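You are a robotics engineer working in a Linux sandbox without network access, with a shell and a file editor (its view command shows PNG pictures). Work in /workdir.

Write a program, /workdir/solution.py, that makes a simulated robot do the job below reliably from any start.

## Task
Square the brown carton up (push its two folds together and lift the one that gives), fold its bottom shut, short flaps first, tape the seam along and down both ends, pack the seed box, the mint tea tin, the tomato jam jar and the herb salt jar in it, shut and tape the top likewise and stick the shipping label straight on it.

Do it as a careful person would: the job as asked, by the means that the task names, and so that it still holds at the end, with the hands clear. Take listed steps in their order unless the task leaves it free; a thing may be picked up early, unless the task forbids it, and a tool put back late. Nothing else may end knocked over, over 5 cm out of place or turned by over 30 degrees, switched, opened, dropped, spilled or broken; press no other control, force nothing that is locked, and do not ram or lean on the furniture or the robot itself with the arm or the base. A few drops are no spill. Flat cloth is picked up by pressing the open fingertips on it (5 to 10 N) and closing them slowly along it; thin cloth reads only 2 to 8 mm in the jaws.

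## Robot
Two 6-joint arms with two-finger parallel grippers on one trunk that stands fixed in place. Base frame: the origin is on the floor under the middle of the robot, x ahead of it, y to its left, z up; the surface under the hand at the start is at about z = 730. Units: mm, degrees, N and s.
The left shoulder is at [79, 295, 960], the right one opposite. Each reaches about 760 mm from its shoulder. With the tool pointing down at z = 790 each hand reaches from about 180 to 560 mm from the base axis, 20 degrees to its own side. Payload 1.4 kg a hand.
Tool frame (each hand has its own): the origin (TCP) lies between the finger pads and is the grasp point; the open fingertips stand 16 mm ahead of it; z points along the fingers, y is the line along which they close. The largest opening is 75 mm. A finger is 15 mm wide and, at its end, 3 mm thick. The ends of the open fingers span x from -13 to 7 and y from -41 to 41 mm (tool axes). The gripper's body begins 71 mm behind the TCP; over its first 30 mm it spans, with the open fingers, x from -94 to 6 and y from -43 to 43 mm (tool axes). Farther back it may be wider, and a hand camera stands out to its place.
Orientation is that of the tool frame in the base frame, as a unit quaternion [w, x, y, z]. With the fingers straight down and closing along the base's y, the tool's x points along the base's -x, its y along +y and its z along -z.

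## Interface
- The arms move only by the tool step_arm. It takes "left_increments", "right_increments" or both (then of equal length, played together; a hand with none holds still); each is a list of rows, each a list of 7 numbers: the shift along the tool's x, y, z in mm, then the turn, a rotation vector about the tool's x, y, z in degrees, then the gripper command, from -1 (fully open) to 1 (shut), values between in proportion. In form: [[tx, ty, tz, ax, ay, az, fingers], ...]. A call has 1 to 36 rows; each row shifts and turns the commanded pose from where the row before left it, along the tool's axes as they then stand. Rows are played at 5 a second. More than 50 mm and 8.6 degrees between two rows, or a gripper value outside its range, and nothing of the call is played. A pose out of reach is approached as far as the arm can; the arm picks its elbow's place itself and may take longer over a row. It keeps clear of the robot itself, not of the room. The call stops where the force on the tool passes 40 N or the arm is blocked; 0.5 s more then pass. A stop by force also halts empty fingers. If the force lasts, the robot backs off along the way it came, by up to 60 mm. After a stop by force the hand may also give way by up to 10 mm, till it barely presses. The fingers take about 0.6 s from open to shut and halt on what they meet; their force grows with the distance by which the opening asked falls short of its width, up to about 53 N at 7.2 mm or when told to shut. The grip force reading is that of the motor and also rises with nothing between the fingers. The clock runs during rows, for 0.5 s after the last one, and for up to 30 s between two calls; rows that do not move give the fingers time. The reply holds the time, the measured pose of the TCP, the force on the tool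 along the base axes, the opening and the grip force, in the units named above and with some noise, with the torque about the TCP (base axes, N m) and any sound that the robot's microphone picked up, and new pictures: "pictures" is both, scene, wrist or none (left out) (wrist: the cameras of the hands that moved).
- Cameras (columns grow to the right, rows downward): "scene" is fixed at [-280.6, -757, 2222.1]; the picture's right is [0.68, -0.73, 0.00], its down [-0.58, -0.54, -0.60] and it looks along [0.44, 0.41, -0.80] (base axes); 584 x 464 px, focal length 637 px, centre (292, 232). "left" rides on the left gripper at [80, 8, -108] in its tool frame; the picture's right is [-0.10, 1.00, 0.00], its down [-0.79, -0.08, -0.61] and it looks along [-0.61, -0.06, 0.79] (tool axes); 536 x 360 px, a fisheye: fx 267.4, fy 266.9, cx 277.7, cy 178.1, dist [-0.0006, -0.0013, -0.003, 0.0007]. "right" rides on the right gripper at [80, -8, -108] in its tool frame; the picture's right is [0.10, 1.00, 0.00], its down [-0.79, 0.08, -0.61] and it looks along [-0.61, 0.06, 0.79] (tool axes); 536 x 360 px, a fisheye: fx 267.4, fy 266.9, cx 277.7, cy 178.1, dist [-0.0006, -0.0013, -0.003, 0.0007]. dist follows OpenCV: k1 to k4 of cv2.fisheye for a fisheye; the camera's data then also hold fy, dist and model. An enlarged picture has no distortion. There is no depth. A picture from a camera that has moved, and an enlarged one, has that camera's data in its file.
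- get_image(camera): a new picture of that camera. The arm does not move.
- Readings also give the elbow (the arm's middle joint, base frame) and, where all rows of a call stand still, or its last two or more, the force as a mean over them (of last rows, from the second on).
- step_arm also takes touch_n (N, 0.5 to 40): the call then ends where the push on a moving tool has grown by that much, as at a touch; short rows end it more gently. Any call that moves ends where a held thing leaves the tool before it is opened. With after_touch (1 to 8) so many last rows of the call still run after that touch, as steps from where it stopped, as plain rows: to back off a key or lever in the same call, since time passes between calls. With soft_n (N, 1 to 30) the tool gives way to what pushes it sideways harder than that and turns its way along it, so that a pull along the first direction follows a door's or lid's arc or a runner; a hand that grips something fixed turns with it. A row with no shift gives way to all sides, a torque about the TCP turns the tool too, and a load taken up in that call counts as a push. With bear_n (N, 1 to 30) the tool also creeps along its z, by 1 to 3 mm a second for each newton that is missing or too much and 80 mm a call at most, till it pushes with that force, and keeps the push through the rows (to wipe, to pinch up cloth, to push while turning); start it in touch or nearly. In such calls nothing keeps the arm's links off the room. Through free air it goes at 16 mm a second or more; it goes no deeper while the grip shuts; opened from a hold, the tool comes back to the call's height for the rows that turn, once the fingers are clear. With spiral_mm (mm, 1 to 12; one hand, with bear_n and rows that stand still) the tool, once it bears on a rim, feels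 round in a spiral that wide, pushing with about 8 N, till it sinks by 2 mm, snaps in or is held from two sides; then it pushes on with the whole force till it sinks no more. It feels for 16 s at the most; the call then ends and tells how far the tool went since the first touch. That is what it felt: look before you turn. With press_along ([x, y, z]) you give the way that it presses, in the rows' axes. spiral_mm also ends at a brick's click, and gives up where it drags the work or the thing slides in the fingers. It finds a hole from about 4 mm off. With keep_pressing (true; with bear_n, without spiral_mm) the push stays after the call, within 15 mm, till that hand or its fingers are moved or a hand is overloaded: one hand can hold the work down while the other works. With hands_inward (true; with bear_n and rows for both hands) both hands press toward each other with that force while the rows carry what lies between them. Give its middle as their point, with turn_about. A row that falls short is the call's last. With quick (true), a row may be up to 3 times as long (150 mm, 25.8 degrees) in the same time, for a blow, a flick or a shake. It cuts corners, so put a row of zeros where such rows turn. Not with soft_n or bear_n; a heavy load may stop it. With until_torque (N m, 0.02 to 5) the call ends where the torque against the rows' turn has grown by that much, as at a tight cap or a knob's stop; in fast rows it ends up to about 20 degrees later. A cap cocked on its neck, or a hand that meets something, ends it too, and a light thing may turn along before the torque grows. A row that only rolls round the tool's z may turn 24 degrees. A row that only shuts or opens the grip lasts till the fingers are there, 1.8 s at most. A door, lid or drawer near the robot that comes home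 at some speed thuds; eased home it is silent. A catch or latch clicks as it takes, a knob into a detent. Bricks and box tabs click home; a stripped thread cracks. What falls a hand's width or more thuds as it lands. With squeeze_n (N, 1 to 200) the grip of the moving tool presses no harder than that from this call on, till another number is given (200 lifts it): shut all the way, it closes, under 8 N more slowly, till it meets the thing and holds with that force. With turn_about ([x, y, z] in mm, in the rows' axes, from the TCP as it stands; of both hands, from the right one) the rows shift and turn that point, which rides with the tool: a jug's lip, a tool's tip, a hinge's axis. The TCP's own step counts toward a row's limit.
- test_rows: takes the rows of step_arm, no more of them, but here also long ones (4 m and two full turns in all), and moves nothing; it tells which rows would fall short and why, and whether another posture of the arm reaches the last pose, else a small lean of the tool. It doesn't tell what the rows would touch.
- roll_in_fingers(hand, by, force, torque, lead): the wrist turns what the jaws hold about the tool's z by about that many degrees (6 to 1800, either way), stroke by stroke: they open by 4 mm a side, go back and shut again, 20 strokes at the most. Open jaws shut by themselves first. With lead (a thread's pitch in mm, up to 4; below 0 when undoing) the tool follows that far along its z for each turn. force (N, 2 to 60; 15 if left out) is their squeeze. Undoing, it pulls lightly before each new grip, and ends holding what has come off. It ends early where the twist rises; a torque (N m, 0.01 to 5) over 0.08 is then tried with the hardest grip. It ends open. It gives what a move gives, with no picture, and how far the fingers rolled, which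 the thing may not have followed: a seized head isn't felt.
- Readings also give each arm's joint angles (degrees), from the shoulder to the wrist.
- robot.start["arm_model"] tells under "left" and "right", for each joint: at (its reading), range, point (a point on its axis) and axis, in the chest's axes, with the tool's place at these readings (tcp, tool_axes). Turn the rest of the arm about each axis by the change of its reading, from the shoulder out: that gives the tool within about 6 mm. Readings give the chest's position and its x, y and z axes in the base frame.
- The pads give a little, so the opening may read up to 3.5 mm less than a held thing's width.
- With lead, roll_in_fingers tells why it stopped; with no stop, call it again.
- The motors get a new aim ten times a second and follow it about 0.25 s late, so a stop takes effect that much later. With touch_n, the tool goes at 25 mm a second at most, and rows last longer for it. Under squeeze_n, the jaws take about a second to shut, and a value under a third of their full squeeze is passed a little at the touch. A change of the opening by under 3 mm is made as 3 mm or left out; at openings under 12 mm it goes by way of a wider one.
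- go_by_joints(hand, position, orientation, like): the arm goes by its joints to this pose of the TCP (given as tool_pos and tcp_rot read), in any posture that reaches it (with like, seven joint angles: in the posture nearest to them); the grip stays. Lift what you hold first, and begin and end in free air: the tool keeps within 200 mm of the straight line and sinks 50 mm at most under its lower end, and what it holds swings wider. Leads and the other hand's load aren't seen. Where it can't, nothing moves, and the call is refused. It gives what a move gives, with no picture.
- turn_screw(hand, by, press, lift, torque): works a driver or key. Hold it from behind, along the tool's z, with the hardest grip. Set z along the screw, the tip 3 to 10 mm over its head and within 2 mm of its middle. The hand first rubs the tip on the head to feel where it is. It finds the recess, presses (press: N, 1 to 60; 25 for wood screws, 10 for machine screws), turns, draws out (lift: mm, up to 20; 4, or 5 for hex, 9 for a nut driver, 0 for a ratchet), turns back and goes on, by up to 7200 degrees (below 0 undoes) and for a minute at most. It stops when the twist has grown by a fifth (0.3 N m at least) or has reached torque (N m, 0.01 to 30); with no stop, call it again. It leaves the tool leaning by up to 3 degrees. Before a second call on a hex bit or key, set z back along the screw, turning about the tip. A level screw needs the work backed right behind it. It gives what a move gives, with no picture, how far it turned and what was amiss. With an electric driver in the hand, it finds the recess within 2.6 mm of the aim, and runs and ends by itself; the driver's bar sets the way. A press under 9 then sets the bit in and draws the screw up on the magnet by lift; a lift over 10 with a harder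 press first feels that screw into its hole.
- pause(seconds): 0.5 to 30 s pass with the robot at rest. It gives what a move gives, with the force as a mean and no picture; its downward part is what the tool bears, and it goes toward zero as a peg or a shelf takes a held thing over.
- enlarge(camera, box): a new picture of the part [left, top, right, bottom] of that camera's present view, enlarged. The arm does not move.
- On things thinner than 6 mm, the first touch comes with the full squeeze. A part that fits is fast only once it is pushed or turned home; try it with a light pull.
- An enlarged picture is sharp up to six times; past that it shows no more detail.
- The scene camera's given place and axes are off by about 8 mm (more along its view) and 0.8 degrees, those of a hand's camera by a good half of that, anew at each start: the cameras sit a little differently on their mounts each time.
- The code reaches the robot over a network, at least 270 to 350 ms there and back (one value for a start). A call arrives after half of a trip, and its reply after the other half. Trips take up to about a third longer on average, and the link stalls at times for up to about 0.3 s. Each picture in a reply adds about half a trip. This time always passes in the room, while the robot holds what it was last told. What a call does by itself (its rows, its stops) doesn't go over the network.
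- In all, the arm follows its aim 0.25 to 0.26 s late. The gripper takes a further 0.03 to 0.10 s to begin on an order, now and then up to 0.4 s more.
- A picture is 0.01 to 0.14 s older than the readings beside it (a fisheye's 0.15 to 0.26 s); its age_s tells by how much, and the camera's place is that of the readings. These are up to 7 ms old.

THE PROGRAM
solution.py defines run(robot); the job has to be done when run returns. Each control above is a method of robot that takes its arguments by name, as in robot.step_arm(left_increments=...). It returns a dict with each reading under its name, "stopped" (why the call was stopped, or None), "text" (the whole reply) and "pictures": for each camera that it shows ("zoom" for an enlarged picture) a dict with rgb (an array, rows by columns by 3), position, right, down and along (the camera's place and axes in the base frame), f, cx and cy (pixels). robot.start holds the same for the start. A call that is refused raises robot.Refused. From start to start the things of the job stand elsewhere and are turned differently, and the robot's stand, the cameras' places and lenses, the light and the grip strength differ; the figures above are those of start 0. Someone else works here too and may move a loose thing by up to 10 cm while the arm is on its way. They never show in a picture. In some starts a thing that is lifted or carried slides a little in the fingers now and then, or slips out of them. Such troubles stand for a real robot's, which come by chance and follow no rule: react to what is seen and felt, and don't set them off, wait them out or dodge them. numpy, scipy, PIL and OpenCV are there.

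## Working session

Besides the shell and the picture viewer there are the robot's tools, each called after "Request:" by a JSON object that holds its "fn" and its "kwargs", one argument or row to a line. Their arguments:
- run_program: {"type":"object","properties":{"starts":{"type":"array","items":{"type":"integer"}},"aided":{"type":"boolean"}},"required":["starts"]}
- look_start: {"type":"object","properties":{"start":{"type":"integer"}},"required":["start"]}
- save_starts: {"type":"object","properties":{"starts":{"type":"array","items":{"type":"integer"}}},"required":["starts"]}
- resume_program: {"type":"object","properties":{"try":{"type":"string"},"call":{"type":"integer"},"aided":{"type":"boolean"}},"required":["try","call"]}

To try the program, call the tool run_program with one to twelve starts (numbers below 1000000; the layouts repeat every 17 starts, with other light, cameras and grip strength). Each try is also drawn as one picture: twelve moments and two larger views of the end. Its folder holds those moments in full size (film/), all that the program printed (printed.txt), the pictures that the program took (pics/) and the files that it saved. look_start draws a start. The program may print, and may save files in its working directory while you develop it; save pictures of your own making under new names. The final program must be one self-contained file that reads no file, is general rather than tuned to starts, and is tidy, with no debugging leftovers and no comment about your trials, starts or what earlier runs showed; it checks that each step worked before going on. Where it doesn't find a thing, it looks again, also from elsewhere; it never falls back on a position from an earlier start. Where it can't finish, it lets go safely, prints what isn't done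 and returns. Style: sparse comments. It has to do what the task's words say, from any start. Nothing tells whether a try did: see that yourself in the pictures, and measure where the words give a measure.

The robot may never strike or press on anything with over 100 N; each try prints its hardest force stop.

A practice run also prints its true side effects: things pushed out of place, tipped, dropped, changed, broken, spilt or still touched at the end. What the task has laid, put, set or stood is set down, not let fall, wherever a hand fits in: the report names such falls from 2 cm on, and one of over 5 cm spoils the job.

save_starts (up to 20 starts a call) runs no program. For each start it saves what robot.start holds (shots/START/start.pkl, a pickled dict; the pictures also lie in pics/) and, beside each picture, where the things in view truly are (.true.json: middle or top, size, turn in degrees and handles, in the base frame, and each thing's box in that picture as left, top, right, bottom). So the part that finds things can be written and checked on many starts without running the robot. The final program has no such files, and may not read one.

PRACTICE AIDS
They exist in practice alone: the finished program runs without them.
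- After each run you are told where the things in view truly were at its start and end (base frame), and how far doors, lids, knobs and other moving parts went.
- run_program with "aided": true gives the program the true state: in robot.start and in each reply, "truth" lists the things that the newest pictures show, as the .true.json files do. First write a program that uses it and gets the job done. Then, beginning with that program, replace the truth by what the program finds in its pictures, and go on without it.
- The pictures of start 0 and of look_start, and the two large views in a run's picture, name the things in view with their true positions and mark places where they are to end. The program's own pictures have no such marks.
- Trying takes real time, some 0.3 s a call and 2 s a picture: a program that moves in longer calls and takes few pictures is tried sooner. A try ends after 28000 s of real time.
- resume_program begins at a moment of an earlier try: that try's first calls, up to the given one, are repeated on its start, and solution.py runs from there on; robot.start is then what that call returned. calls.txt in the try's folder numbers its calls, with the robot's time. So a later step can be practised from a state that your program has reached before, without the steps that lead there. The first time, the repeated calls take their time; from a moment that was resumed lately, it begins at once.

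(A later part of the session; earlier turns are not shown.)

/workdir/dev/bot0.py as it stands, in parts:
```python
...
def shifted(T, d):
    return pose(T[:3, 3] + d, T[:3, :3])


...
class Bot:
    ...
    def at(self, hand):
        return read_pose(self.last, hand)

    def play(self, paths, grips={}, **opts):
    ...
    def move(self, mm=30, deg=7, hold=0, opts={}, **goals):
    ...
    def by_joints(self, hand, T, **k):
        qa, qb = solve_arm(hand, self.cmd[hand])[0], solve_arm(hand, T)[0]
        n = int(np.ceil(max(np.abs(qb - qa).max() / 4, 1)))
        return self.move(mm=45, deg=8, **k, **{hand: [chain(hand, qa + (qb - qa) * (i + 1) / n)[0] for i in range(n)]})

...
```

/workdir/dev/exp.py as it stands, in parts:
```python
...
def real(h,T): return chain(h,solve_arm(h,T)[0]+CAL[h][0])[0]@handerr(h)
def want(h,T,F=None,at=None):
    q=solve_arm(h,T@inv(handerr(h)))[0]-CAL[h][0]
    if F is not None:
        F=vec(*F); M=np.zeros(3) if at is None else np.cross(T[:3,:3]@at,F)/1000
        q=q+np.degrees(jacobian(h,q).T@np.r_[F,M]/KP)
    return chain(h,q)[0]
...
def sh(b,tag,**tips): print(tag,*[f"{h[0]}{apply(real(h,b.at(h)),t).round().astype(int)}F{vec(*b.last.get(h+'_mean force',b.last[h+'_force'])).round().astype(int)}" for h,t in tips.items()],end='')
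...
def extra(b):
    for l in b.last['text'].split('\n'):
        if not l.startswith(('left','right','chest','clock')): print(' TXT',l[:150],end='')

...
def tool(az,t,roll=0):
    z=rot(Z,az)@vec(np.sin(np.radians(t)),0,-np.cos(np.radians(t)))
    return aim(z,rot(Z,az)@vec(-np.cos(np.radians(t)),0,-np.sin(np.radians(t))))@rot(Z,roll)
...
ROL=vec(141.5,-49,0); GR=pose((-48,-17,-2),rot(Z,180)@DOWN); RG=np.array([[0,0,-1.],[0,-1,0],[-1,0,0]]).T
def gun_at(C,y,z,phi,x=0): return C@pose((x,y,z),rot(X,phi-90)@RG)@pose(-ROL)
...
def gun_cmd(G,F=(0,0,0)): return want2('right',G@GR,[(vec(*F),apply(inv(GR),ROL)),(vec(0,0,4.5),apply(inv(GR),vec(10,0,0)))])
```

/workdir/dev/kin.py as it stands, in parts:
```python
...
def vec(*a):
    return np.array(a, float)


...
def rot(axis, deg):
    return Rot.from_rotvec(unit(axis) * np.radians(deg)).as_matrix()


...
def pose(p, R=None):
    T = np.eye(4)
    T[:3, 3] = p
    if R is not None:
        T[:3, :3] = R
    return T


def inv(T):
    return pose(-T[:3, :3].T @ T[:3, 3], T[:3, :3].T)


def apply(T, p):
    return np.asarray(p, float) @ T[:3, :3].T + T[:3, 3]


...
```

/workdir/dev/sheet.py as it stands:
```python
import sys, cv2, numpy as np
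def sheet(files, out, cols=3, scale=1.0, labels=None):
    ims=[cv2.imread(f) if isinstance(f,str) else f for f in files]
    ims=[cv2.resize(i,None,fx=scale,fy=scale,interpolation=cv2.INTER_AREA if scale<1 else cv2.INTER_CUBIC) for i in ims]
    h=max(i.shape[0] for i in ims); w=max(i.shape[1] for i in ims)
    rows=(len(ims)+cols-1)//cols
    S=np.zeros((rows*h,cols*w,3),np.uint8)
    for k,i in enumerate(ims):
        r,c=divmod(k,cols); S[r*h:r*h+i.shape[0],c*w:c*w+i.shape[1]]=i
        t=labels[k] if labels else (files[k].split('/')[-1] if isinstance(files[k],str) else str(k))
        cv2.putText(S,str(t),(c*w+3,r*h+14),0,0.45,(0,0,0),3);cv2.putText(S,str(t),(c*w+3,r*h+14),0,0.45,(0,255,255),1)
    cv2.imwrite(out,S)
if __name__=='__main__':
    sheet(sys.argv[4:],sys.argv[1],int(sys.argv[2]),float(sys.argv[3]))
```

```bash
cd /workdir; cat dev/exp.py; cat dev/mk.sh dev/dry.py; cat /tmp/t.py
```

```text
import pickle
np.set_printoptions(precision=1,suppress=True,linewidth=150)
DOWN=aim(-Z,-X)
def truth(b,cam='scene',tag='',zoom=None):
    r=b.robot.get_image(camera=cam) if zoom is None else b.robot.enlarge(camera=cam,box=zoom)
    T={t['name'].replace('brown carton','c').replace(' flap','').replace(' ','_'):t for t in r['truth']}
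    b.T=getattr(b,'T',{}); b.T.update(T)
    s=''
    for n,t in T.items():
        if n=='c' or 'gun' in n or 'label' in n and 'ship' in n and getattr(b,'lab',0): s+=f" {n}:{t['centre']},y{t['yaw']},t{t['tilt']}"
        elif 'now' in t: s+=f" {n[2]}{n.split('_')[2][0]}={t['now']:.0f}"
    print(tag,s)
    return r
class Log:
    def __init__(s,robot): s.r=robot; s.start=robot.start; s.Refused=robot.Refused; s.L=[]; s.b=None
    def __getattr__(s,n):
        def f(**k):
            r=getattr(s.r,n)(**k); s.L.append((n,{**{h:T.copy() for h,T in s.b.cmd.items()},'grip':dict(s.b.grip)},r)); return r
        return f
def run(robot):
    g=Log(robot); b=g.b=Bot(g)
    if robot.start['clock']>0:
        e=min((l for l in pickle.load(open(f'/workdir/runs/{FROM}/log.pkl','rb'))[1] if 'clock' in l[2]),key=lambda l:abs(l[2]['clock']-robot.start['clock']))
        b.cmd={h:e[1][h] for h in SIDE}; b.grip=e[1].get('grip',b.grip); print('resumed',e[2]['clock'],robot.start['clock'])
    try: main(b)
    finally: pickle.dump((robot.start,g.L),open('log.pkl','wb'))
CAL={'right':([-0.18,1.44,-1.44,1.17,0.18,1.07],[8.88,6.78,-7.73],[0.15,-0.74,2.37],[7,4.3,-6.1]),'left':([0.7,0.72,-0.06,-1.73,1.27,0.66],[4.19,0.9,-3.98],[-0.52,-0.35,-1.87],[4.3,2.5,0.4])}
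KP=vec(250,400,250,20,15,9)
def handerr(h): return pose(CAL[h][1],from_rotvec(CAL[h][2]))@pose(-vec(*CAL[h][3]))
def real(h,T): return chain(h,solve_arm(h,T)[0]+CAL[h][0])[0]@handerr(h)
def want(h,T,F=None,at=None):
    q=solve_arm(h,T@inv(handerr(h)))[0]-CAL[h][0]
    if F is not None:
        F=vec(*F); M=np.zeros(3) if at is None else np.cross(T[:3,:3]@at,F)/1000
        q=q+np.degrees(jacobian(h,q).T@np.r_[F,M]/KP)
    return chain(h,q)[0]
def tipat(p,R,tip): return pose(vec(*p)-R@tip,R)
def st(b,tag='',**tips):
    print(tag,b.last['clock'],*[f"{h[0]} {apply(real(h,b.at(h)),t)} F{vec(*b.last.get(h+'_mean force',b.last[h+'_force']))} w{b.last[h+'_width']}" for h,t in tips.items()])
def cframe(b):
    c=b.T['c']; return pose((*c['centre'][:2],730),rot(Z,c['yaw']+90))
def look(b,tag='',cam='scene'):
    r=b.robot.get_image(camera=cam); T={t['name'].replace('brown carton','c').replace(' flap','').replace(' ','_'):t for t in r['truth']}; b.T={**getattr(b,'T',{}),**T}
    s=''
    for n in ('c_left_wall','c_right_wall'):
        if n in T:
            t=T[n]; b.w=t['now']; s+=f" {n[2]}w={t['now']:.0f} {vec(*t['centre']).astype(int)} ax{np.round(t['axis'],2).tolist()}"; break
    for n,t in sorted(T.items()):
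        if 'now' in t and 'wall' not in n and abs(t['now'])>1.5: s+=f" {n[2]}{n.split('_')[2][0]}={t['now']:.0f}"
    print(tag,s); return r
def sh(b,tag,**tips): print(tag,*[f"{h[0]}{apply(real(h,b.at(h)),t).round().astype(int)}F{vec(*b.last.get(h+'_mean force',b.last[h+'_force'])).round().astype(int)}" for h,t in tips.items()],end='')
def tr(b,tag='',cam='scene',box=None):
    r=b.robot.get_image(camera=cam) if box is None else b.robot.enlarge(camera=cam,box=box)
    for t in r['truth']:
        if 'gun' in t['name'] or t['name']=='brown carton': print(' ',t['name'][:3],vec(*t['centre']).astype(int),int(t['yaw']),t['tilt'],end='')
        elif 'tape' in t['name']: print(t,end='')
    print()
    return r
def extra(b):
    for l in b.last['text'].split('\n'):
        if not l.startswith(('left','right','chest','clock')): print(' TXT',l[:150],end='')

def box(b,tag='',cam='scene',zoom=None):
    r=b.robot.get_image(camera=cam) if zoom is None else b.robot.enlarge(camera=cam,box=zoom)
    T={t['name'].replace('brown carton','c').replace(' flap','').replace(' ','_'):t for t in r['truth']}; b.T={**getattr(b,'T',{}),**T}
    s=''
    for n,sg in (('c_back_wall',0),('c_right_wall',0),('c_left_wall',0)):
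        if n in T: t=T[n]; s+=f" {n[2]}w={t['now']:.0f} {vec(*t['centre']).astype(int)} ax{np.round(t['axis'],2).tolist()}"; break
    if 'c' in T: s+=f" c{vec(*T['c']['centre']).astype(int)}y{T['c']['yaw']:.0f}"
    for n,t in sorted(T.items()):
        if 'now' in t and 'wall' not in n and abs(t['now'])>1.5: s+=f" {n[2]}{n.split('_')[2][0]}={t['now']:.0f}"
    print(tag,s); return r
def frame(b,z):
    c=b.T['c']; R=rot(Z,c['yaw']+90)
    m=(vec(*c['centre'])+b.T['c_back_wall']['centre'])/2
    return pose((m[0],m[1],z),R)
def tool(az,t,roll=0):
    z=rot(Z,az)@vec(np.sin(np.radians(t)),0,-np.cos(np.radians(t)))
    return aim(z,rot(Z,az)@vec(-np.cos(np.radians(t)),0,-np.sin(np.radians(t))))@rot(Z,roll)
def short_pose(C,h,a,r=62,up=0):
    s=SIDE[h]; A=np.radians(a); t=np.interp(a,[0,60,90,135,160],[44,44,42,36,30]); r=np.interp(a,[90,135],[r,r-12])
    n=vec(0,s*np.cos(A),np.sin(A))
    R=rot(n,4 if s>0 else np.interp(a,[0,60],[12,4]))@rot(X,-s*t)@aim(-Z,s*Y)
    tip=min((vec(-8,0,16),vec(7,0,16)),key=lambda v:(R@v)@n)
    p=vec(0,s*115,up-3.5)+r*vec(0,-s*np.sin(A),np.cos(A))+3.5*n
    return want(h,tipat(apply(C,p),C[:3,:3]@R,tip))
ROL=vec(141.5,-49,0); GR=pose((-48,-17,-2),rot(Z,180)@DOWN); RG=np.array([[0,0,-1.],[0,-1,0],[-1,0,0]]).T
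def gun_at(C,y,z,phi,x=0): return C@pose((x,y,z),rot(X,phi-90)@RG)@pose(-ROL)
def want2(h,T,loads):
    q=solve_arm(h,T@inv(handerr(h)))[0]-CAL[h][0]; W=np.zeros(6)
    for F,at in loads: W+=np.r_[F,np.cross(T[:3,:3]@at,F)/1000]
    return chain(h,q+np.degrees(jacobian(h,q).T@W/KP))[0]
def gun_cmd(G,F=(0,0,0)): return want2('right',G@GR,[(vec(*F),apply(inv(GR),ROL)),(vec(0,0,4.5),apply(inv(GR),vec(10,0,0)))])
cd /workdir; cat dev/kin.py dev/bot0.py dev/cam0.py dev/exp.py /tmp/t.py > solution.py; python3 -c "import ast;ast.parse(open('solution.py').read())"
# dry run of solution.py experiment: python3 dev/dry.py [run call]
import sys,pickle,os,numpy as np
ns={}; exec(open('/workdir/solution.py').read(),ns)
class Fake:
    Refused=Exception
    def __init__(s,start,truth,cmd): s.start=start; s.truth=truth; s.T=cmd; s.n=0
    def rep(s):
        r=dict(s.start); r['truth']=s.truth; r['stopped']=None; r['text']=''
        for h,T in s.T.items():
            x,y,z,w=ns['Rot'].from_matrix(T[:3,:3]).as_quat(); r[h+'_tcp_rot']=[w,x,y,z]; r[h+'_tool_pos']=T[:3,3]; r[h+'_mean force']=[0,0,0]
        return r
    def step_arm(s,**k):
        for h in ('left','right'):
            for row in k.get(h+'_increments',[]): s.T[h]=s.T[h]@ns['pose'](row[:3],ns['from_rotvec'](row[3:6]))
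        return s.rep()
    def __getattr__(s,n): return lambda **k: s.rep()
if len(sys.argv)>1:
    d=sys.argv[1]; t=[float(l.split()[1]) for l in open(f'/workdir/runs/{d}/calls.txt') if l.split()[0]==sys.argv[2]][0]
    st,L=pickle.load(open(f'/workdir/runs/{d}/log.pkl','rb'))
    e=min((l for l in L if 'clock' in l[2]),key=lambda l:abs(l[2]['clock']-t)); k=[l is e for l in L].index(True); truth={x['name']:x for r in [st]+[l[2] for l in L[:k+2]] for x in r.get('truth',[])}
    f=Fake(e[2],list(truth.values()),{h:e[1][h].copy() for h in('left','right')})
else:
    st=pickle.load(open('/workdir/runs/008_start4/log.pkl','rb'))[0]; f=Fake(st,st.get('truth',[]),{h:ns['read_pose'](st,h) for h in('left','right')})
os.chdir('/tmp'); import io,contextlib
o=io.StringIO()
try:
    with contextlib.redirect_stdout(o): ns['run'](f)
finally:
    L=[l[l.index('IK!'):] for l in o.getvalue().split('\n') if 'IK!' in l]; print('\n'.join(L[:8]),'| IK problems:',len(L))
FROM='046_start4'
def main(b):
    C=pose((409,-162,914),rot(Z,7)); rol=apply(inv(GR),ROL); B=[150,60,420,330]
    def s(tag,cam='scene',zoom=B):
        sh(b,tag,right=rol);extra(b);r=b.robot.enlarge(camera=cam,box=zoom) if zoom else b.robot.get_image(camera=cam)
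        T={t['name']:t for t in r['truth']}
        print(*[f"{n[13:16]}{vec(*t['centre']).astype(int)}{t.get('now','')}" for n,t in T.items() if n in('brown carton left wall','brown carton front bottom flap','brown carton back bottom flap')])
    def go(*P,F=(0,0,0),mm=5,hold=2): b.move(right=[gun_cmd(gun_at(C,*p),C[:3,:3]@F) for p in P],mm=mm,deg=4,hold=hold)
    b.move(left=shifted(b.cmd['left'],vec(0,10,40)),mm=8,hold=1);s('off')
    m,T=look_pose('left',vec(395,-45,880),270,-112,18);print(m)
    b.move(left=shifted(b.cmd['left'],vec(40,150,20)))
    b.by_joints('left',T)
    go((40,12,80),F=(0,0,-10));s('40','left',None)
    go((112,12,48),F=(0,0,-10));s('edge','left',None)
    b.move(right=[gun_cmd(gun_at(C,118.5+12*np.sin(a),12*np.cos(a),45),C[:3,:3]@vec(0,-3*np.sin(a),-6*np.cos(a))) for a in np.radians([0,20,45,70,90])],mm=3,hold=2);s('over','left',None)
    go((120,-55,42),F=(0,-3,0),mm=3);s('down','left',None)
    go((122,-55,58),F=(0,-3,0));s('58','left',None)
    go((130,-58,72),F=(0,-3,0));s('72','left',None)
    go((170,-60,72));s('away','left',None)
```

```bash
cd /workdir; for r in 017 018 019 037 038 045 046; do echo "=== $r"; awk '/^FROM|^def main/{f=1} f' runs/${r}_start4/solution.py; done; ls runs/045_start4
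```

```text
=== 017
def main(b):
    C=pose((410,-137,730))
    RL=lambda t: C[:3,:3]@rot(X,-t)@rot(Y,-10)@DOWN
    RR=lambda t: C[:3,:3]@rot(X,t)@rot(Y,-10)@DOWN
    tl,tr=vec(4,-3,16),vec(4,3,16)
    L=lambda y,z,t,F=None: want('left',tipat(apply(C,(0,y,z)),RL(t),tl),F,tl)
    R=lambda y,z,t,F=None: want('right',tipat(apply(C,(0,y,z)),RR(t),tr),F,tr)
    S=lambda tag='': print(tag,*[f"{h[0]} {apply(real(h,b.at(h)),t)[1:]-C[1:3,3]} {vec(*b.last.get(h+'_mean force',b.last[h+'_force']))[1:]}" for h,t in (('left',tl),('right',tr))],end='')
    def TR(): 
        r=b.robot.get_image(camera='scene'); T={t['name']:t for t in r['truth']}; b.w=[T[k]['now'] for k in ('brown carton left wall','brown carton right wall') if k in T][0]; c=T['brown carton']; print(' w',b.w,c['centre'],c['yaw'],c['tilt'])
    b.grip['left']=b.grip['right']=1
    b.move(left=L(123,100,15),right=R(-281,100,8))
    b.move(left=L(123,8,15),right=R(-281,8,8),hold=2)
    b.move(left=L(123,2,15),right=R(-281,0,8),hold=3,mm=5)
    b.move(right=R(-281,0,8,(0,0,-12)),hold=3,mm=5)
    b.move(left=L(100,2,15),hold=3,mm=5);S();TR()
    b.move(left=L(106,2,15,(0,-10,0)),right=R(-281,0,8,(0,7,-12)),hold=3,mm=5);S();TR()
    b.move(left=[L(106,20,18,(0,-10,0.5)),L(104,45,33,(0,-10,0))],hold=3,mm=5,deg=3);S();TR()
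    for F in range(20,46,3):
        b.move(left=L(104,45,33,(0,-F,-0.11*F)),right=R(-281,0,8,(0,0.7*F,-12)),mm=5,hold=3);S(F);TR()
        if b.w>6: break
    else: return
    yh=-121
    for a,c,F,u,t in ((12,0,14,33,8),(10,10,12,30,12),(5,22,10,22,20),(0,32,8,15,25),(0,45,6,15,25),(0,60,4,18,25),(0,75,3,25,25),(0,90,3,32,25)):
        A,B=np.radians(a),np.radians(c)
        b.move(left=L(yh+230*np.cos(A),230*np.sin(A)-1,u,(0,-F,0)),right=R(yh-160*np.cos(B)-3*np.sin(B),160*np.sin(B)-3-8*np.sin(B),t,(0,F,0)),mm=8,deg=3,hold=3);S((a,c));TR()
    b.move(right=shifted(b.cmd['right'],vec(0,-30,0)),mm=4,hold=3);S();TR()
    b.move(right=shifted(b.cmd['right'],vec(0,-30,0)),mm=4,hold=3);S();TR()
=== 018
FROM='017_start4'
def main(b):
    C=pose((410,-137,730))
    RL=lambda t: C[:3,:3]@rot(X,-t)@rot(Y,-10)@DOWN
    RR=lambda t: C[:3,:3]@rot(X,t)@rot(Y,-10)@DOWN
    tl,tr=vec(4,-3,16),vec(4,3,16)
    L=lambda y,z,t,F=None: want('left',tipat(apply(C,(0,y,z)),RL(t),tl),F,tl)
    R=lambda y,z,t,F=None: want('right',tipat(apply(C,(0,y,z)),RR(t),tr),F,tr)
    S=lambda tag='': print(tag,*[f"{h[0]} {apply(real(h,b.at(h)),t)[1:]-C[1:3,3]} {vec(*b.last.get(h+'_mean force',b.last[h+'_force']))[1:]}" for h,t in (('left',tl),('right',tr))],end='')
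    def TR(): 
        r=b.robot.get_image(camera='scene'); T={t['name']:t for t in r['truth']}; b.w=[T[k]['now'] for k in ('brown carton left wall','brown carton right wall') if k in T][0]; c=T.get('brown carton'); print(' w',b.w,c and (c['centre'],c['yaw'],c['tilt']))
    yh=-118
    def go(a,c,F,u,t):
        A,B=np.radians(a),np.radians(c)
        pl,pr=vec(yh+230*np.cos(A),230*np.sin(A)),vec(yh-160*np.cos(B),160*np.sin(B)); d=unit(pr-pl)
        b.move(left=L(pl[0]-3,pl[1]-3-a/5,u,(0,*d*F)),right=R(pr[0]-5,pr[1]-9,t,(0,*-d*F)),mm=8,deg=3,hold=3);S((a,c));TR()
    for v in ((0,75,6,25,15),(12,72,6,32,15),(25,70,6,38,15),(30,80,6,42,12),(33,90,6,45,10),(25,85,4,42,10),(15,85,3,42,10),(8,82,2,40,10),(0,82,1,36,10),(0,75,0,36,10),(0,60,0,36,10),(0,45,0,36,10)): go(*v)
=== 019
FROM='018_start4'
def main(b):
    C=pose((410,-137,730))
    RL=lambda t: C[:3,:3]@rot(X,-t)@rot(Y,-10)@DOWN
    RR=lambda t: C[:3,:3]@rot(X,t)@rot(Y,-10)@DOWN
    tl,tr=vec(4,-3,16),vec(4,3,16)
    L=lambda y,z,t,F=None: want('left',tipat(apply(C,(0,y,z)),RL(t),tl),F,tl)
    R=lambda y,z,t,F=None: want('right',tipat(apply(C,(0,y,z)),RR(t),tr),F,tr)
    yh=-118
    def go(a,c,F,u,t,show=1):
        A,B=np.radians(a),np.radians(c)
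        pl,pr=vec(yh+230*np.cos(A),230*np.sin(A)),vec(yh-160*np.cos(B),160*np.sin(B)); d=unit(pr-pl)
        b.move(left=L(pl[0]-3,pl[1]-3-a/5,u,(0,*d*F)),right=R(pr[0]-5,pr[1]-9,t,(0,*-d*F)),mm=8,deg=3,hold=3*show)
        if show: sh(b,(a,c),left=tl,right=tr);look(b)
    go(35,98,5,50,10);go(36,105,5,52,10)
    for v in ((33,90,4,48,10),(25,85,4,42,10),(15,85,3,42,10),(6,85,2,40,10)): go(*v,0)
    go(0,82,0,36,10);go(0,65,0,36,10)
    b.move(left=L(150,120,36),right=R(-230,200,10));look(b)
=== 037
FROM='019_start4'
def main(b):
    psi=np.radians(60); z=vec(np.cos(psi),-np.sin(psi),0); R0=aim(z,np.cross(Z,z)); y0=-165.5
    def T(th,xp,t=None,back=0,up=0):
        t=np.clip(th,28,80) if t is None else t
        H=vec(xp,y0+25,730+up)+rot(Y,th)@(-181,0,165.25)
        return want('left',pose(H+rot(Y,t)@(vec(-66,0,0)-z*back),rot(Y,t)@R0))
    A=lambda back,up=0: want('left',pose(vec(291,y0+25,895+up)-rot(Y,28)@z*back,rot(Y,28)@R0))
    b.grip['left']=-1
    b.move(right=want('right',pose((330,-420,960),DOWN)),left=shifted(b.cmd['left'],vec(-40,60,80)))
    b.by_joints('left',A(70,80))
    b.move(left=[A(70),A(0)],mm=15,hold=3)
    b.play({'left':[blend(A(0),T(0,538.5),k/4) for k in (0,1,2,3,4,4,4)]},grips={'left':[-.6,-.2,.2,.6,1]});
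    b.move(left=[T(10,538),T(20,535),T(30,525,up=8),T(40,490,45,up=15),T(50,440,60,up=18),T(60,390,72,up=22),T(70,347,80,up=25)],mm=20,hold=1)
    b.move(left=[T(72,347,80,up=6)],mm=8,hold=2);sh(b,72,left=vec(0,0,0));box(b)
    b.jaws('left',24,hold=4)
    b.move(left=[T(80,347,up=3),T(90,347,up=3)],mm=10,hold=1)
    b.jaws('left',45,hold=3)
    b.move(left=T(90,347,back=60,up=20),mm=15,hold=0);box(b)
    C=frame(b,907.5); print(C[:3,3])
    def P(h,a,r=62,up=0):
        s=SIDE[h]; A=np.radians(a); t=np.interp(a,[0,60,90,135],[46,44,40,34])
        n=vec(0,s*np.cos(A),np.sin(A))
        R=rot(n,4)@rot(X,-s*t)@aim(-Z,s*Y)
        tip=min((vec(-8,0,16),vec(7,0,16)),key=lambda v:(R@v)@n)
        p=vec(0,s*115,up)+r*vec(0,-s*np.sin(A),np.cos(A))+3.5*n
        return want(h,tipat(apply(C,p),C[:3,:3]@R,tip))
    def go(*A,hold=2,**k): b.move(mm=10,deg=5,hold=hold,**{h:[P(h,a,**k) for a in A] for h in SIDE})
    b.grip['left']=b.grip['right']=1-2*40/75
    tip=vec(0,0,16)
    b.move(left=shifted(b.cmd['left'],vec(-20,60,20)))
    b.by_joints('left',P('left',-25,up=40));b.by_joints('right',P('right',-25,up=40))
    go(-20)
    for a in ((0,15,30),(45,60),(75,90)): go(*a);sh(b,a[-1],left=tip,right=tip);box(b)
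    go(70,45,20,0,hold=0);box(b,'rel')
=== 038
FROM='037_start4'
def main(b):
    box(b)
    C=frame(b,907.5); print(C[:3,3])
    def P(h,a,r=62,up=0):
        s=SIDE[h]; A=np.radians(a); t=np.interp(a,[0,60,90,135],[44,44,40,34])
        n=vec(0,s*np.cos(A),np.sin(A))
        R=rot(n,4 if s>0 else np.interp(a,[0,60],[12,4]))@rot(X,-s*t)@aim(-Z,s*Y)
        tip=min((vec(-8,0,16),vec(7,0,16)),key=lambda v:(R@v)@n)
        p=vec(0,s*115,up)+r*vec(0,-s*np.sin(A),np.cos(A))+3.5*n
        return want(h,tipat(apply(C,p),C[:3,:3]@R,tip))
    def go(*A,hold=2,**k): b.move(mm=10,deg=5,hold=hold,**{h:[P(h,a,**k) for a in A] for h in SIDE})
    b.grip['left']=b.grip['right']=1-2*40/75
    tip=vec(-8,0,16)
    b.move(left=shifted(b.cmd['left'],vec(-20,60,20)))
    b.by_joints('left',P('left',-25,up=30));b.by_joints('right',P('right',-20,up=10))
    go(-15);sh(b,'',left=tip,right=tip)
    for a in ((0,15),(30,),(45,60),(75,90)): go(*a);sh(b,a[-1],left=tip,right=tip);box(b)
    go(70,45,20,0,hold=0);box(b,'rel')
=== 045
FROM='038_start4'
def main(b):
    box(b)
    C=frame(b,911); C7=C.copy(); C[:3,:3]=rot(Z,5); tip=vec(4,0,16)
    def go(*A,hold=2,**k): b.move(mm=12,deg=5,hold=hold,**{h:[short_pose(C,h,a,**k) for a in A] for h in SIDE})
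    def s(tag): sh(b,tag,left=tip,right=tip);box(b,zoom=[150,60,420,330])
    go(30,60,90,115,hold=0);go(80,50,hold=0)
    C=C7
    b.grip['left']=-0.6; b.grip['right']=1
    def K(a,back=0,F=None,r=47):
        R=C[:3,:3]@rot(Y,-a)@tool(-90,75)
        p=apply(C,vec(80,80,0)+rot(Y,-a)@vec(1.75,0,r))
        return want('left',shifted(tipat(p,R,vec(7,0,16)),-R[:,2]*back),F)
    def Q(a,r=58,up=0,F=None,y=48):
        p=vec(-80,y,up)+rot(Y,a)@vec(-3.5,0,r); c=vec(7,-22,16)
        return want('left',tipat(apply(C,p),C[:3,:3]@tool(-90,58),c),F,c)
    def I(z,t=39,F=None):
        return want('right',tipat(apply(C,(-24,0,z)),C[:3,:3]@tool(88,t,180),vec(-52,0,-22)),F,vec(-52,0,-22))
    def J(z,F=None): return want('right',tipat(apply(C,(28,-15,z)),C[:3,:3]@tool(88,29,180),vec(-8,0,16)),F,vec(-8,0,16))
    b.move(left=shifted(b.cmd['left'],vec(0,60,60)),right=tipat(apply(C,(0,-110,115)),tool(72,42),tip))
    b.move(left=K(-4,70))
    b.by_joints('right',I(110))
    b.move(left=K(-4),right=I(50),mm=15,hold=1)
    b.jaws('left',0,hold=4)
    b.move(right=I(-8),left=K(0),mm=10,hold=2)
    b.move(left=[K(a) for a in (10,20,30,45)],mm=8,deg=5,hold=1);s(45)
    b.move(right=[I(40),I(85)],mm=15,hold=0)
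    b.move(left=[K(a) for a in (55,65,78)],right=[I(85),J(70),J(50)],mm=15,deg=5,hold=1)
    b.move(right=J(13),mm=8,hold=2);s('over')
    b.jaws('left',14,hold=3)
    b.move(left=K(78,60),mm=15)
    b.grip['left']=1-2*44/75
    b.move(right=[J(3.5),J(3.5,(-3,0,-24))],left=[K(78,80),shifted(K(40,80),vec(-60,0,50))],hold=0)
    b.move(left=[Q(-10,up=60,y=120),Q(-10,up=50)],hold=0)
    b.move(left=Q(-10),mm=12,hold=2);s('pin')
    b.move(left=[Q(0)]+[Q(a,F=(6,0,-3)) for a in (10,20)],mm=8,hold=2);s('f20')
    b.move(left=[Q(a,F=(4,0,-5)) for a in (30,45)]+[Q(a,F=(2,0,-6)) for a in (60,75)]+[Q(90,F=(0,0,-12)),Q(90,F=(0,0,-25))],mm=8,hold=2);s('f90')
    b.move(right=J(60),hold=1);s('free')
=== 046
FROM='045_start4'
def main(b):
    C=pose((399,-167,914.5),rot(Z,7)); rol=apply(inv(GR),ROL); B=[180,80,420,320]
    G0=pose((444,-550,759),rot(Z,5)); T=G0@GR@pose((0,0,0),rot(Z,-22))
    b.grip['right']=-1
    b.move(right=shifted(b.cmd['right'],vec(0,-120,30)))
    b.by_joints('right',want('right',shifted(T,vec(0,0,150))))
    b.move(right=[want('right',shifted(T,vec(0,0,40))),want('right',T)],mm=20,hold=2)
    b.play({'right':[b.cmd['right']]*9},grips={'right':[-.6,-.3,-.1,.1,.3,.6,1]});print(b.last['right_width']);tr(b)
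    G=T@inv(GR)
    b.move(right=[gun_cmd(shifted(G,vec(0,0,40))),gun_cmd(shifted(G,vec(20,20,230)))],mm=25)
    b.by_joints('right',gun_cmd(gun_at(C,-230,10,110)))
    def s(tag): sh(b,tag,right=rol);extra(b);tr(b,box=B)
    def go(*P,F=(0,0,0),mm=5,hold=2): b.move(right=[gun_cmd(gun_at(C,*p),C[:3,:3]@F) for p in P],mm=mm,deg=4,hold=hold)
    go((-150,-55,120),mm=15);s('near')
    go((-130.5,-55,120));go((-130.5,-55,120),F=(0,7,0));s('wall')
    go((-130.5,-5,115),F=(0,7,0));s('up')
    b.move(right=[gun_cmd(gun_at(C,-118.5-12*np.cos(a),12*np.sin(a),115-a*10),C[:3,:3]@vec(0,7*np.cos(a),-9*np.sin(a))) for a in np.radians([0,20,45,70,90])],mm=3)
    go((-80,12,95),F=(0,0,-9));s('top')
    go((-20,12,90),F=(0,0,-9));s('mid');box(b)
calls.txt
film
film.png
log.pkl
pics
printed.txt
solution.py
```

View /workdir/start0/pics/000_scene.png

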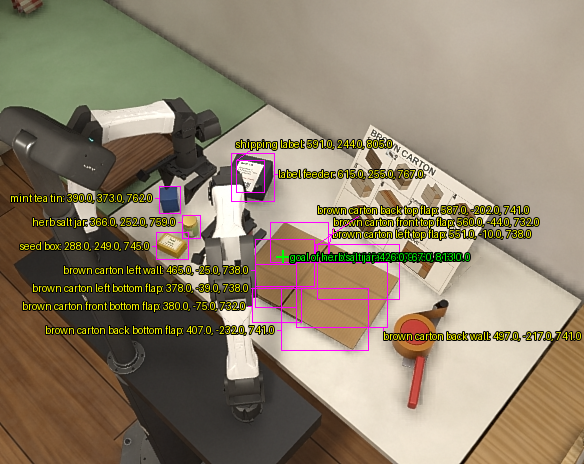

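```bash
cd /workdir; cat > /tmp/t.py <<'EOF'
FROM='045_start4'
def main(b):
    C=pose((399,-167,914.5),rot(Z,7)); rol=apply(inv(GR),ROL); B=[150,60,420,330]
    G0=pose((444,-550,759),rot(Z,5)); T=G0@GR@pose((0,0,0),rot(Z,-22))
    def s(tag,cam='scene',zoom=B):
        sh(b,tag,right=rol);extra(b);r=b.robot.enlarge(camera=cam,box=zoom) if zoom else b.robot.get_image(camera=cam)
        T={t['name']:t for t in r['truth']}
        print(*[f"{n[13:14]}{n.split()[3][0]}{vec(*t['centre']).astype(int)}{t.get('now',''):.0f}" for n,t in T.items() if n in('brown carton left wall','brown carton back wall','brown carton front bottom flap','brown carton back bottom flap','brown carton front top flap') and 'now' in t])
    b.grip['right']=-1
    b.move(left=shifted(b.cmd['left'],vec(0,0,3)),right=shifted(b.cmd['right'],vec(0,-40,10)))
    b.by_joints('right',want('right',shifted(T,vec(0,0,220))))
    b.move(right=[want('right',shifted(T,vec(0,0,40))),want('right',T)],mm=20,hold=2)
    b.play({'right':[b.cmd['right']]*9},grips={'right':[-.6,-.3,-.1,.1,.3,.6,1]});print(b.last['right_width'])
    G=T@inv(GR)
    b.move(right=[gun_cmd(shifted(G,vec(0,0,40))),gun_cmd(shifted(G,vec(20,20,230)))],mm=25)
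    b.by_joints('right',gun_cmd(gun_at(C,-230,10,110)))
    if b.last['right_width']<15: print('dropped'); return
    def go(*P,F=(0,0,0),mm=5,hold=2): b.move(right=[gun_cmd(gun_at(C,*p),C[:3,:3]@F) for p in P],mm=mm,deg=4,hold=hold)
    go((-150,-55,120),mm=15);s('near')
    go((-130.5,-55,120));go((-130.5,-55,120),F=(0,6,0))
    go((-130.5,-5,115),F=(0,5,0));s('up')
    b.move(right=[gun_cmd(gun_at(C,-118.5-12*np.cos(a),12*np.sin(a),115-a*10),C[:3,:3]@vec(0,5*np.cos(a),-5*np.sin(a))) for a in np.radians([0,20,45,70,90])],mm=3)
    go((-80,12,95),F=(0,0,-5));s('top')
    go((-30,12,90),F=(0,0,-5));s('mid')
    b.move(left=shifted(b.cmd['left'],vec(0,10,45)),right=gun_cmd(gun_at(C,-30,12,90),(0,0,-12)),mm=8,hold=1);s('off')
    b.move(left=want('left',pose((385,200,900),tool(-85,35))))
    go((40,12,80),F=(0,0,-12));s('40','left',None)
    go((112,12,48),F=(0,0,-12));s('edge','left',None)
    b.move(right=[gun_cmd(gun_at(C,118.5+12*np.sin(a),12*np.cos(a),45),C[:3,:3]@vec(0,-3*np.sin(a),-6*np.cos(a))) for a in np.radians([0,20,45,70,90])],mm=3,hold=2);s('over','left',None)
    go((120,-55,42),F=(0,-3,0),mm=3);s('down','left',None)
    go((122,-55,58),F=(0,-3,0));s('58','left',None)
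    go((130,-58,72),F=(0,-3,0));s('72','left',None)
    go((170,-60,72));s('away','left',None)
EOF
sh dev/mk.sh; python3 dev/dry.py 045_start4 103
```

```text
 | IK problems: 0
```

Request:
{"fn": "resume_program", "kwargs": {
  "try": "runs/045_start4",
  "call": 103,
  "aided": true
}}

```text
start 4: the program ran to its end; ended at 279 s after 35 calls; force stops 0; side effects: parcel gun is still touched; picture: runs/048_start4/film.png
truly, at the start (base frame, mm): brown carton middle [410.0, -137.0, 732.0], turned -90.0 degrees; seed box middle [415.0, 60.0, 745.0], turned -82.0 degrees; brown carton inside top [365.0, -137.0, 813.0], turned -90.0 degrees; mint tea tin middle [280.0, 249.0, 762.0], turned 134.0 degrees; tomato jam jar middle [281.0, 71.0, 761.0], turned -89.0 degrees; herb salt jar middle [371.0, 170.0, 759.0], turned 123.0 degrees; shipping label middle [545.0, 128.0, 805.0], turned -90.0 degrees; brown carton left bottom flap middle [323.0, -102.0, 738.0], turned to 0.0 degrees (shut 90.0, open 0.0); brown carton front bottom flap middle [319.0, -137.0, 732.0], turned to 0.0 degrees (shut 90.0, open 0.0); brown carton left wall middle [410.0, -102.0, 738.0], turned to 2.0 degrees (shut 90.0, open 0.0); brown carton back bottom flap middle [319.0, -297.0, 741.0], turned to 0.0 degrees (shut 90.0, open 0.0); brown carton left top flap middle [497.0, -102.0, 738.0], turned to 0.0 degrees (shut 90.0, open 0.0); brown carton back wall middle [410.0, -297.0, 741.0], turned to 178.0 degrees (shut 90.0, open 0.0); brown carton front top flap middle [501.0, -137.0, 732.0], turned to 0.0 degrees (shut 90.0, open 0.0); brown carton right bottom flap middle [323.0, -332.0, 735.0], turned to -0.0 degrees (shut 90.0, open 0.0); brown carton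 right wall middle [410.0, -332.0, 735.0], turned to 2.0 degrees (shut 90.0, open 0.0)
truly, at the end (base frame, mm): brown carton middle [331.0, -185.0, 861.0], turned -83.0 degrees; seed box middle [415.0, 60.0, 745.0], turned -82.0 degrees; brown carton inside top [412.0, -176.0, 906.0], turned -83.0 degrees; mint tea tin middle [280.0, 249.0, 762.0], turned 134.0 degrees; tomato jam jar middle [281.0, 71.0, 761.0], turned -89.0 degrees; herb salt jar middle [371.0, 170.0, 759.0], turned 123.0 degrees; shipping label middle [545.0, 128.0, 805.0], turned -90.0 degrees; red tape gun middle [387.0, -31.0, 1065.0], turned -79.0 degrees; brown carton left bottom flap middle [403.0, -99.0, 908.0], turned to 89.7 degrees (shut 90.0, open 0.0); brown carton left wall middle [398.0, -59.0, 861.0], turned to 90.5 degrees (shut 90.0, open 0.0); label feeder middle [571.0, 128.0, 767.0], turned -90.0 degrees; brown carton front bottom flap middle [371.0, -180.0, 912.0], turned to 90.0 degrees (shut 90.0, open 0.0); brown carton back bottom flap middle [453.0, -169.0, 912.0], turned to 89.1 degrees (shut 90.0, open 0.0); brown carton left top flap middle [398.0, -59.0, 774.0], turned to 0.0 degrees (shut 90.0, open 0.0); brown carton back wall middle [493.0, -164.0, 861.0], turned to 89.5 degrees (shut 90.0, open 0.0); brown carton right bottom flap middle [420.0, -251.0, 908.0], turned to 89.7 degrees (shut 90.0, open 0.0)
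truly, parts that move: brown carton left bottom flap turns from 90 (shut) to 0 (open) degrees: 0 at the start, 0 to 90 on the way, 89.7 at the end; brown carton front bottom flap turns from 90 (shut) to 0 (open) degrees: 0 at the start, 0 to 90.3 on the way, 90 at the end; brown carton left wall turns from 90 (shut) to 0 (open) degrees: 2 at the start, 2 to 90.5 on the way, 90.5 at the end; brown carton back bottom flap turns from 90 (shut) to 0 (open) degrees: 0 at the start, 0 to 89.1 on the way, 89.1 at the end; brown carton left top flap turns from 90 (shut) to 0 (open) degrees: 0 at the start, 0 to 0 on the way, 0 at the end; brown carton back wall turns from 90 (shut) to 0 (open) degrees: 178 at the start, 89.5 to 178 on the way, 89.5 at the end; brown carton front top flap turns from 90 (shut) to 0 (open) degrees: 0 at the start, -1.3 to 3.6 on the way, -1.3 at the end; brown carton right bottom flap turns from 90 (shut) to 0 (open) degrees: -0 at the start, -0 to 90 on the way, 89.7 at the end
resumed 192.4 192.4
21.8
near r[ 416 -314  858]F[ 0  0 -2]bb[ 440 -161  914]87 fb[ 358 -173  912]90 lw[384 -52 861]90 bw[ 480 -156  861]90
up r[ 416 -285  918]F[ 1 -4 -4] TXT heard: rip, ripbb[ 440 -161  914]87 fb[ 359 -173  912]90 lw[385 -51 861]90 bw[ 481 -156  861]90
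top r[ 408 -247  924]F[ 1 -1  0] TXT heard: ripbb[ 445 -161  914]88 fb[ 363 -173  912]90 lw[389 -51 861]90 bw[ 485 -156  861]90
mid r[ 403 -198  924]F[-2 -1 -1] TXT heard: rip, ripbb[ 445 -161  914]88 fb[ 364 -172  912]90 lw[390 -51 861]90 bw[ 486 -156  861]90
off r[ 402 -200  922]F[-2  0  5]lw[391 -50 861]90 fb[ 365 -172  912]90 bb[ 446 -161  913]88 bw[ 487 -155  861]90 ft[ 323 -178  770]-1
40 r[ 395 -133  922]F[-2 -2  7] TXT heard: rip, rip, ripfb[ 366 -172  912]90 bb[ 447 -160  913]88 lw[392 -50 861]90 bw[ 487 -155  861]90
edge r[383 -57 920]F[-1 -4  6]lw[390 -49 861]90 bb[ 445 -159  914]88 fb[ 364 -171  913]90 bw[ 486 -154  862]90
over r[381 -60 923]F[-1 -1 -3]lw[391 -60 861]90 bb[ 446 -170  913]88 fb[ 364 -181  912]90 bw[ 486 -165  861]90
down r[ 386 -102  917]F[ 0  1 11] TXT heard: rip, riplw[391 -60 861]90 fb[ 364 -181  912]90 bb[ 446 -170  913]89 bw[ 486 -165  861]90
58 r[ 392 -115  912]F[-1  3 14] TXT heard: riplw[391 -60 861]90 fb[ 364 -181  912]90 bb[ 446 -170  913]89 bw[ 486 -165  861]90
72 r[ 405 -107  906]F[-3  0 20]lw[399 -59 861]90 fb[ 372 -181  912]90 bb[ 453 -169  913]89 bw[ 494 -164  861]90
away r[400 -57 902]F[-2 -3 20] TXT heard: riplw[398 -59 861]90 fb[ 371 -180  912]90 bb[ 453 -169  912]89 bw[ 493 -164  861]90
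```

```bash
cd /workdir; ls runs/048_start4/pics/*.png; python3 dev/sheet.py dev/v/a.png 3 1 $(ls runs/048_start4/pics/*left.png | tail -7)
```

```text
runs/048_start4/pics/150_zoom.png
runs/048_start4/pics/154_zoom.png
runs/048_start4/pics/158_zoom.png
runs/048_start4/pics/160_zoom.png
runs/048_start4/pics/162_zoom.png
runs/048_start4/pics/166_left.png
runs/048_start4/pics/170_left.png
runs/048_start4/pics/172_left.png
runs/048_start4/pics/174_left.png
runs/048_start4/pics/177_left.png
runs/048_start4/pics/179_left.png
runs/048_start4/pics/181_left.png
```

View /workdir/dev/v/a.png

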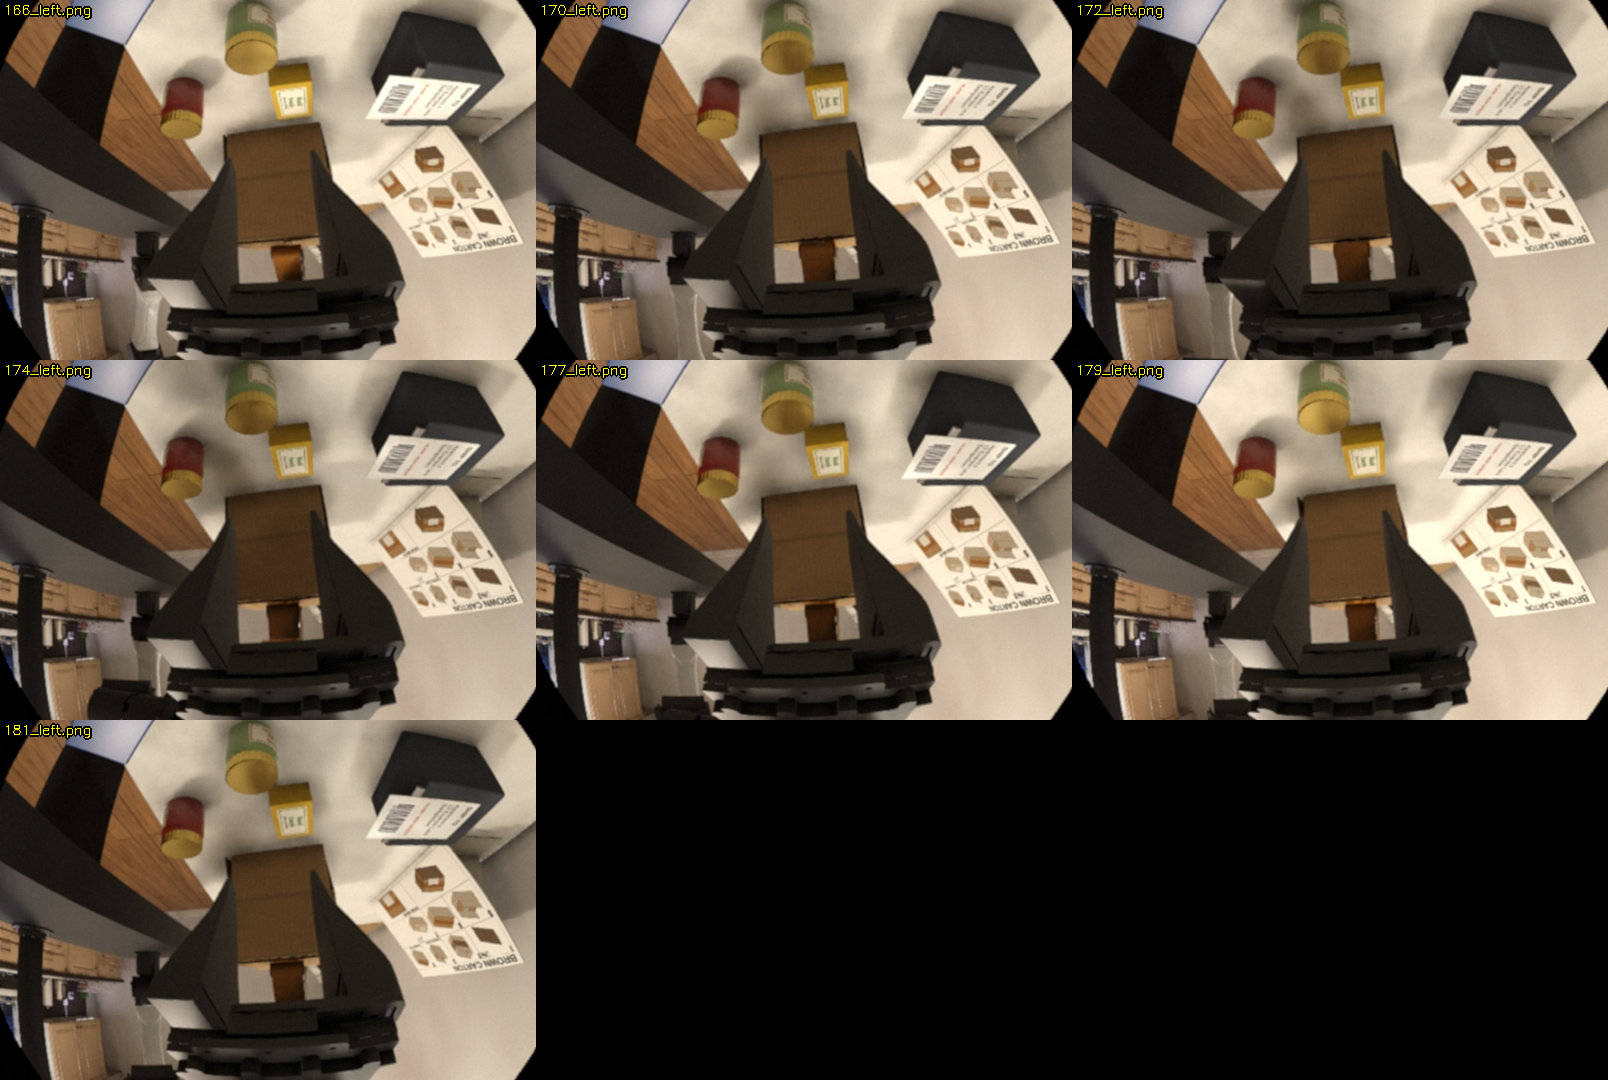

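```bash
cd /workdir; ls runs/048_start4/film; python3 dev/sheet.py dev/v/a.png 3 0.8 $(ls runs/048_start4/pics/*zoom.png | tail -5); cat runs/048_start4/calls.txt | tail -36
```

```text
00_190s.png
01_203s.png
02_203s.png
03_215s.png
04_229s.png
05_229s.png
06_243s.png
07_243s.png
08_257s.png
09_271s.png
10_271s.png
11_279s.png
103 192.4 s step_arm
104 193.6 s step_arm
105 196.4 s step_arm
106 199.9 s step_arm
107 202.7 s step_arm
108 205.5 s step_arm
109 212.5 s step_arm
110 215.1 s step_arm
111 215.5 s enlarge
112 217.7 s step_arm
113 219.9 s step_arm
114 223.7 s step_arm
115 224.0 s enlarge
116 229.0 s step_arm
117 232.4 s step_arm
118 232.8 s enlarge
119 236.9 s step_arm
120 237.2 s enlarge
121 239.6 s step_arm
122 239.9 s enlarge
123 242.7 s step_arm
124 248.1 s step_arm
125 248.5 s get_image
126 256.7 s step_arm
127 258.1 s step_arm
128 258.4 s get_image
129 261.6 s step_arm
130 261.9 s get_image
131 267.5 s step_arm
132 267.8 s get_image
133 271.4 s step_arm
134 271.7 s get_image
135 274.7 s step_arm
136 275.0 s get_image
137 278.6 s step_arm
138 278.9 s get_image
```

View /workdir/runs/048_start4/film.png

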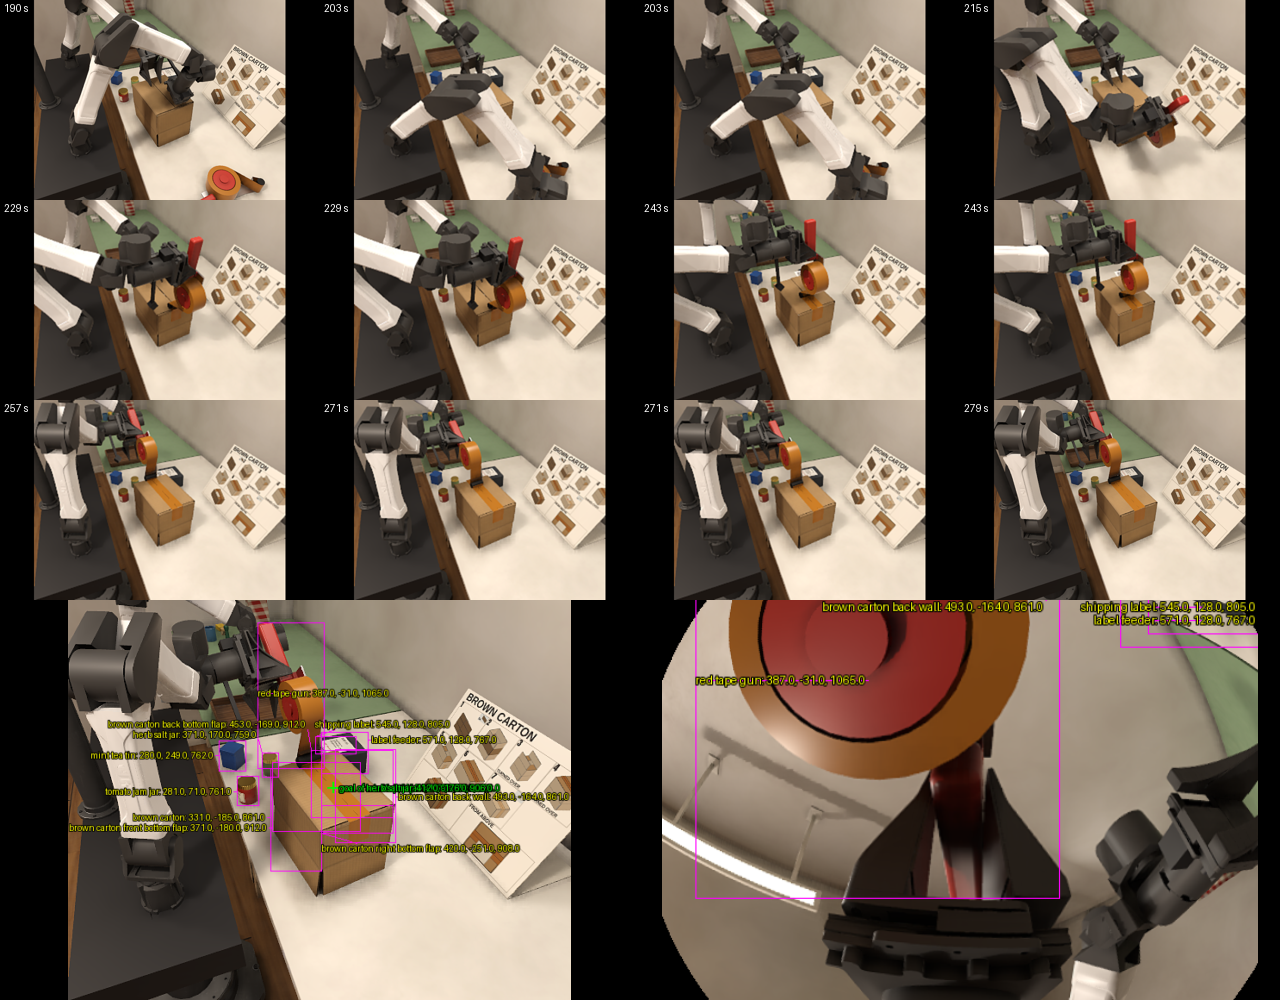

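```bash
cd /workdir
cat > /tmp/t.py <<'EOF'
FROM='048_start4'
def main(b):
    C=pose((404,-167,914.5),rot(Z,7)); rol=apply(inv(GR),ROL); B=[150,60,420,330]
    def s(tag,cam='left',zoom=[170,120,400,310]):
        sh(b,tag,right=rol);extra(b);r=b.robot.enlarge(camera=cam,box=zoom) if zoom else b.robot.get_image(camera=cam)
        T={t['name']:t for t in r['truth']}
        print(*[f"{n[13:14]}{n.split()[3][0]}{vec(*t['centre']).astype(int)}{t.get('now',''):.0f}" for n,t in T.items() if n in('brown carton left wall','brown carton back bottom flap') and 'now' in t])
    if b.last['right_width']<15: print('dropped'); return
    def go(*P,F=(0,0,0),mm=5,hold=2): b.move(right=[gun_cmd(gun_at(C,*p),C[:3,:3]@F) for p in P],mm=mm,deg=4,hold=hold)
    b.grip['left']=-1
    b.move(left=want('left',pose((375,215,905),tool(-87,45))))
    z0=apply(real('right',b.at('right')),rol)[2]
    for y in range(120,175,8):
        go((y,12,45),F=(0,0,-11)); sh(b,y,right=rol); print()
        if apply(real('right',b.at('right')),rol)[2]<z0-7: break
    s('over')
    go((y,-15,45),F=(0,0,-4));s('a')
    go((y-25,-55,42),F=(0,0,-4),mm=4);s('down')
    go((y-32,-55,55));s('55')
    go((y-32,-58,68));s('68')
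    go((y-24,-60,78));s('78')
    go((y+5,-55,78));s('away')
EOF
sh dev/mk.sh; python3 dev/dry.py 048_start4 127
```

```text
 | IK problems: 0
```

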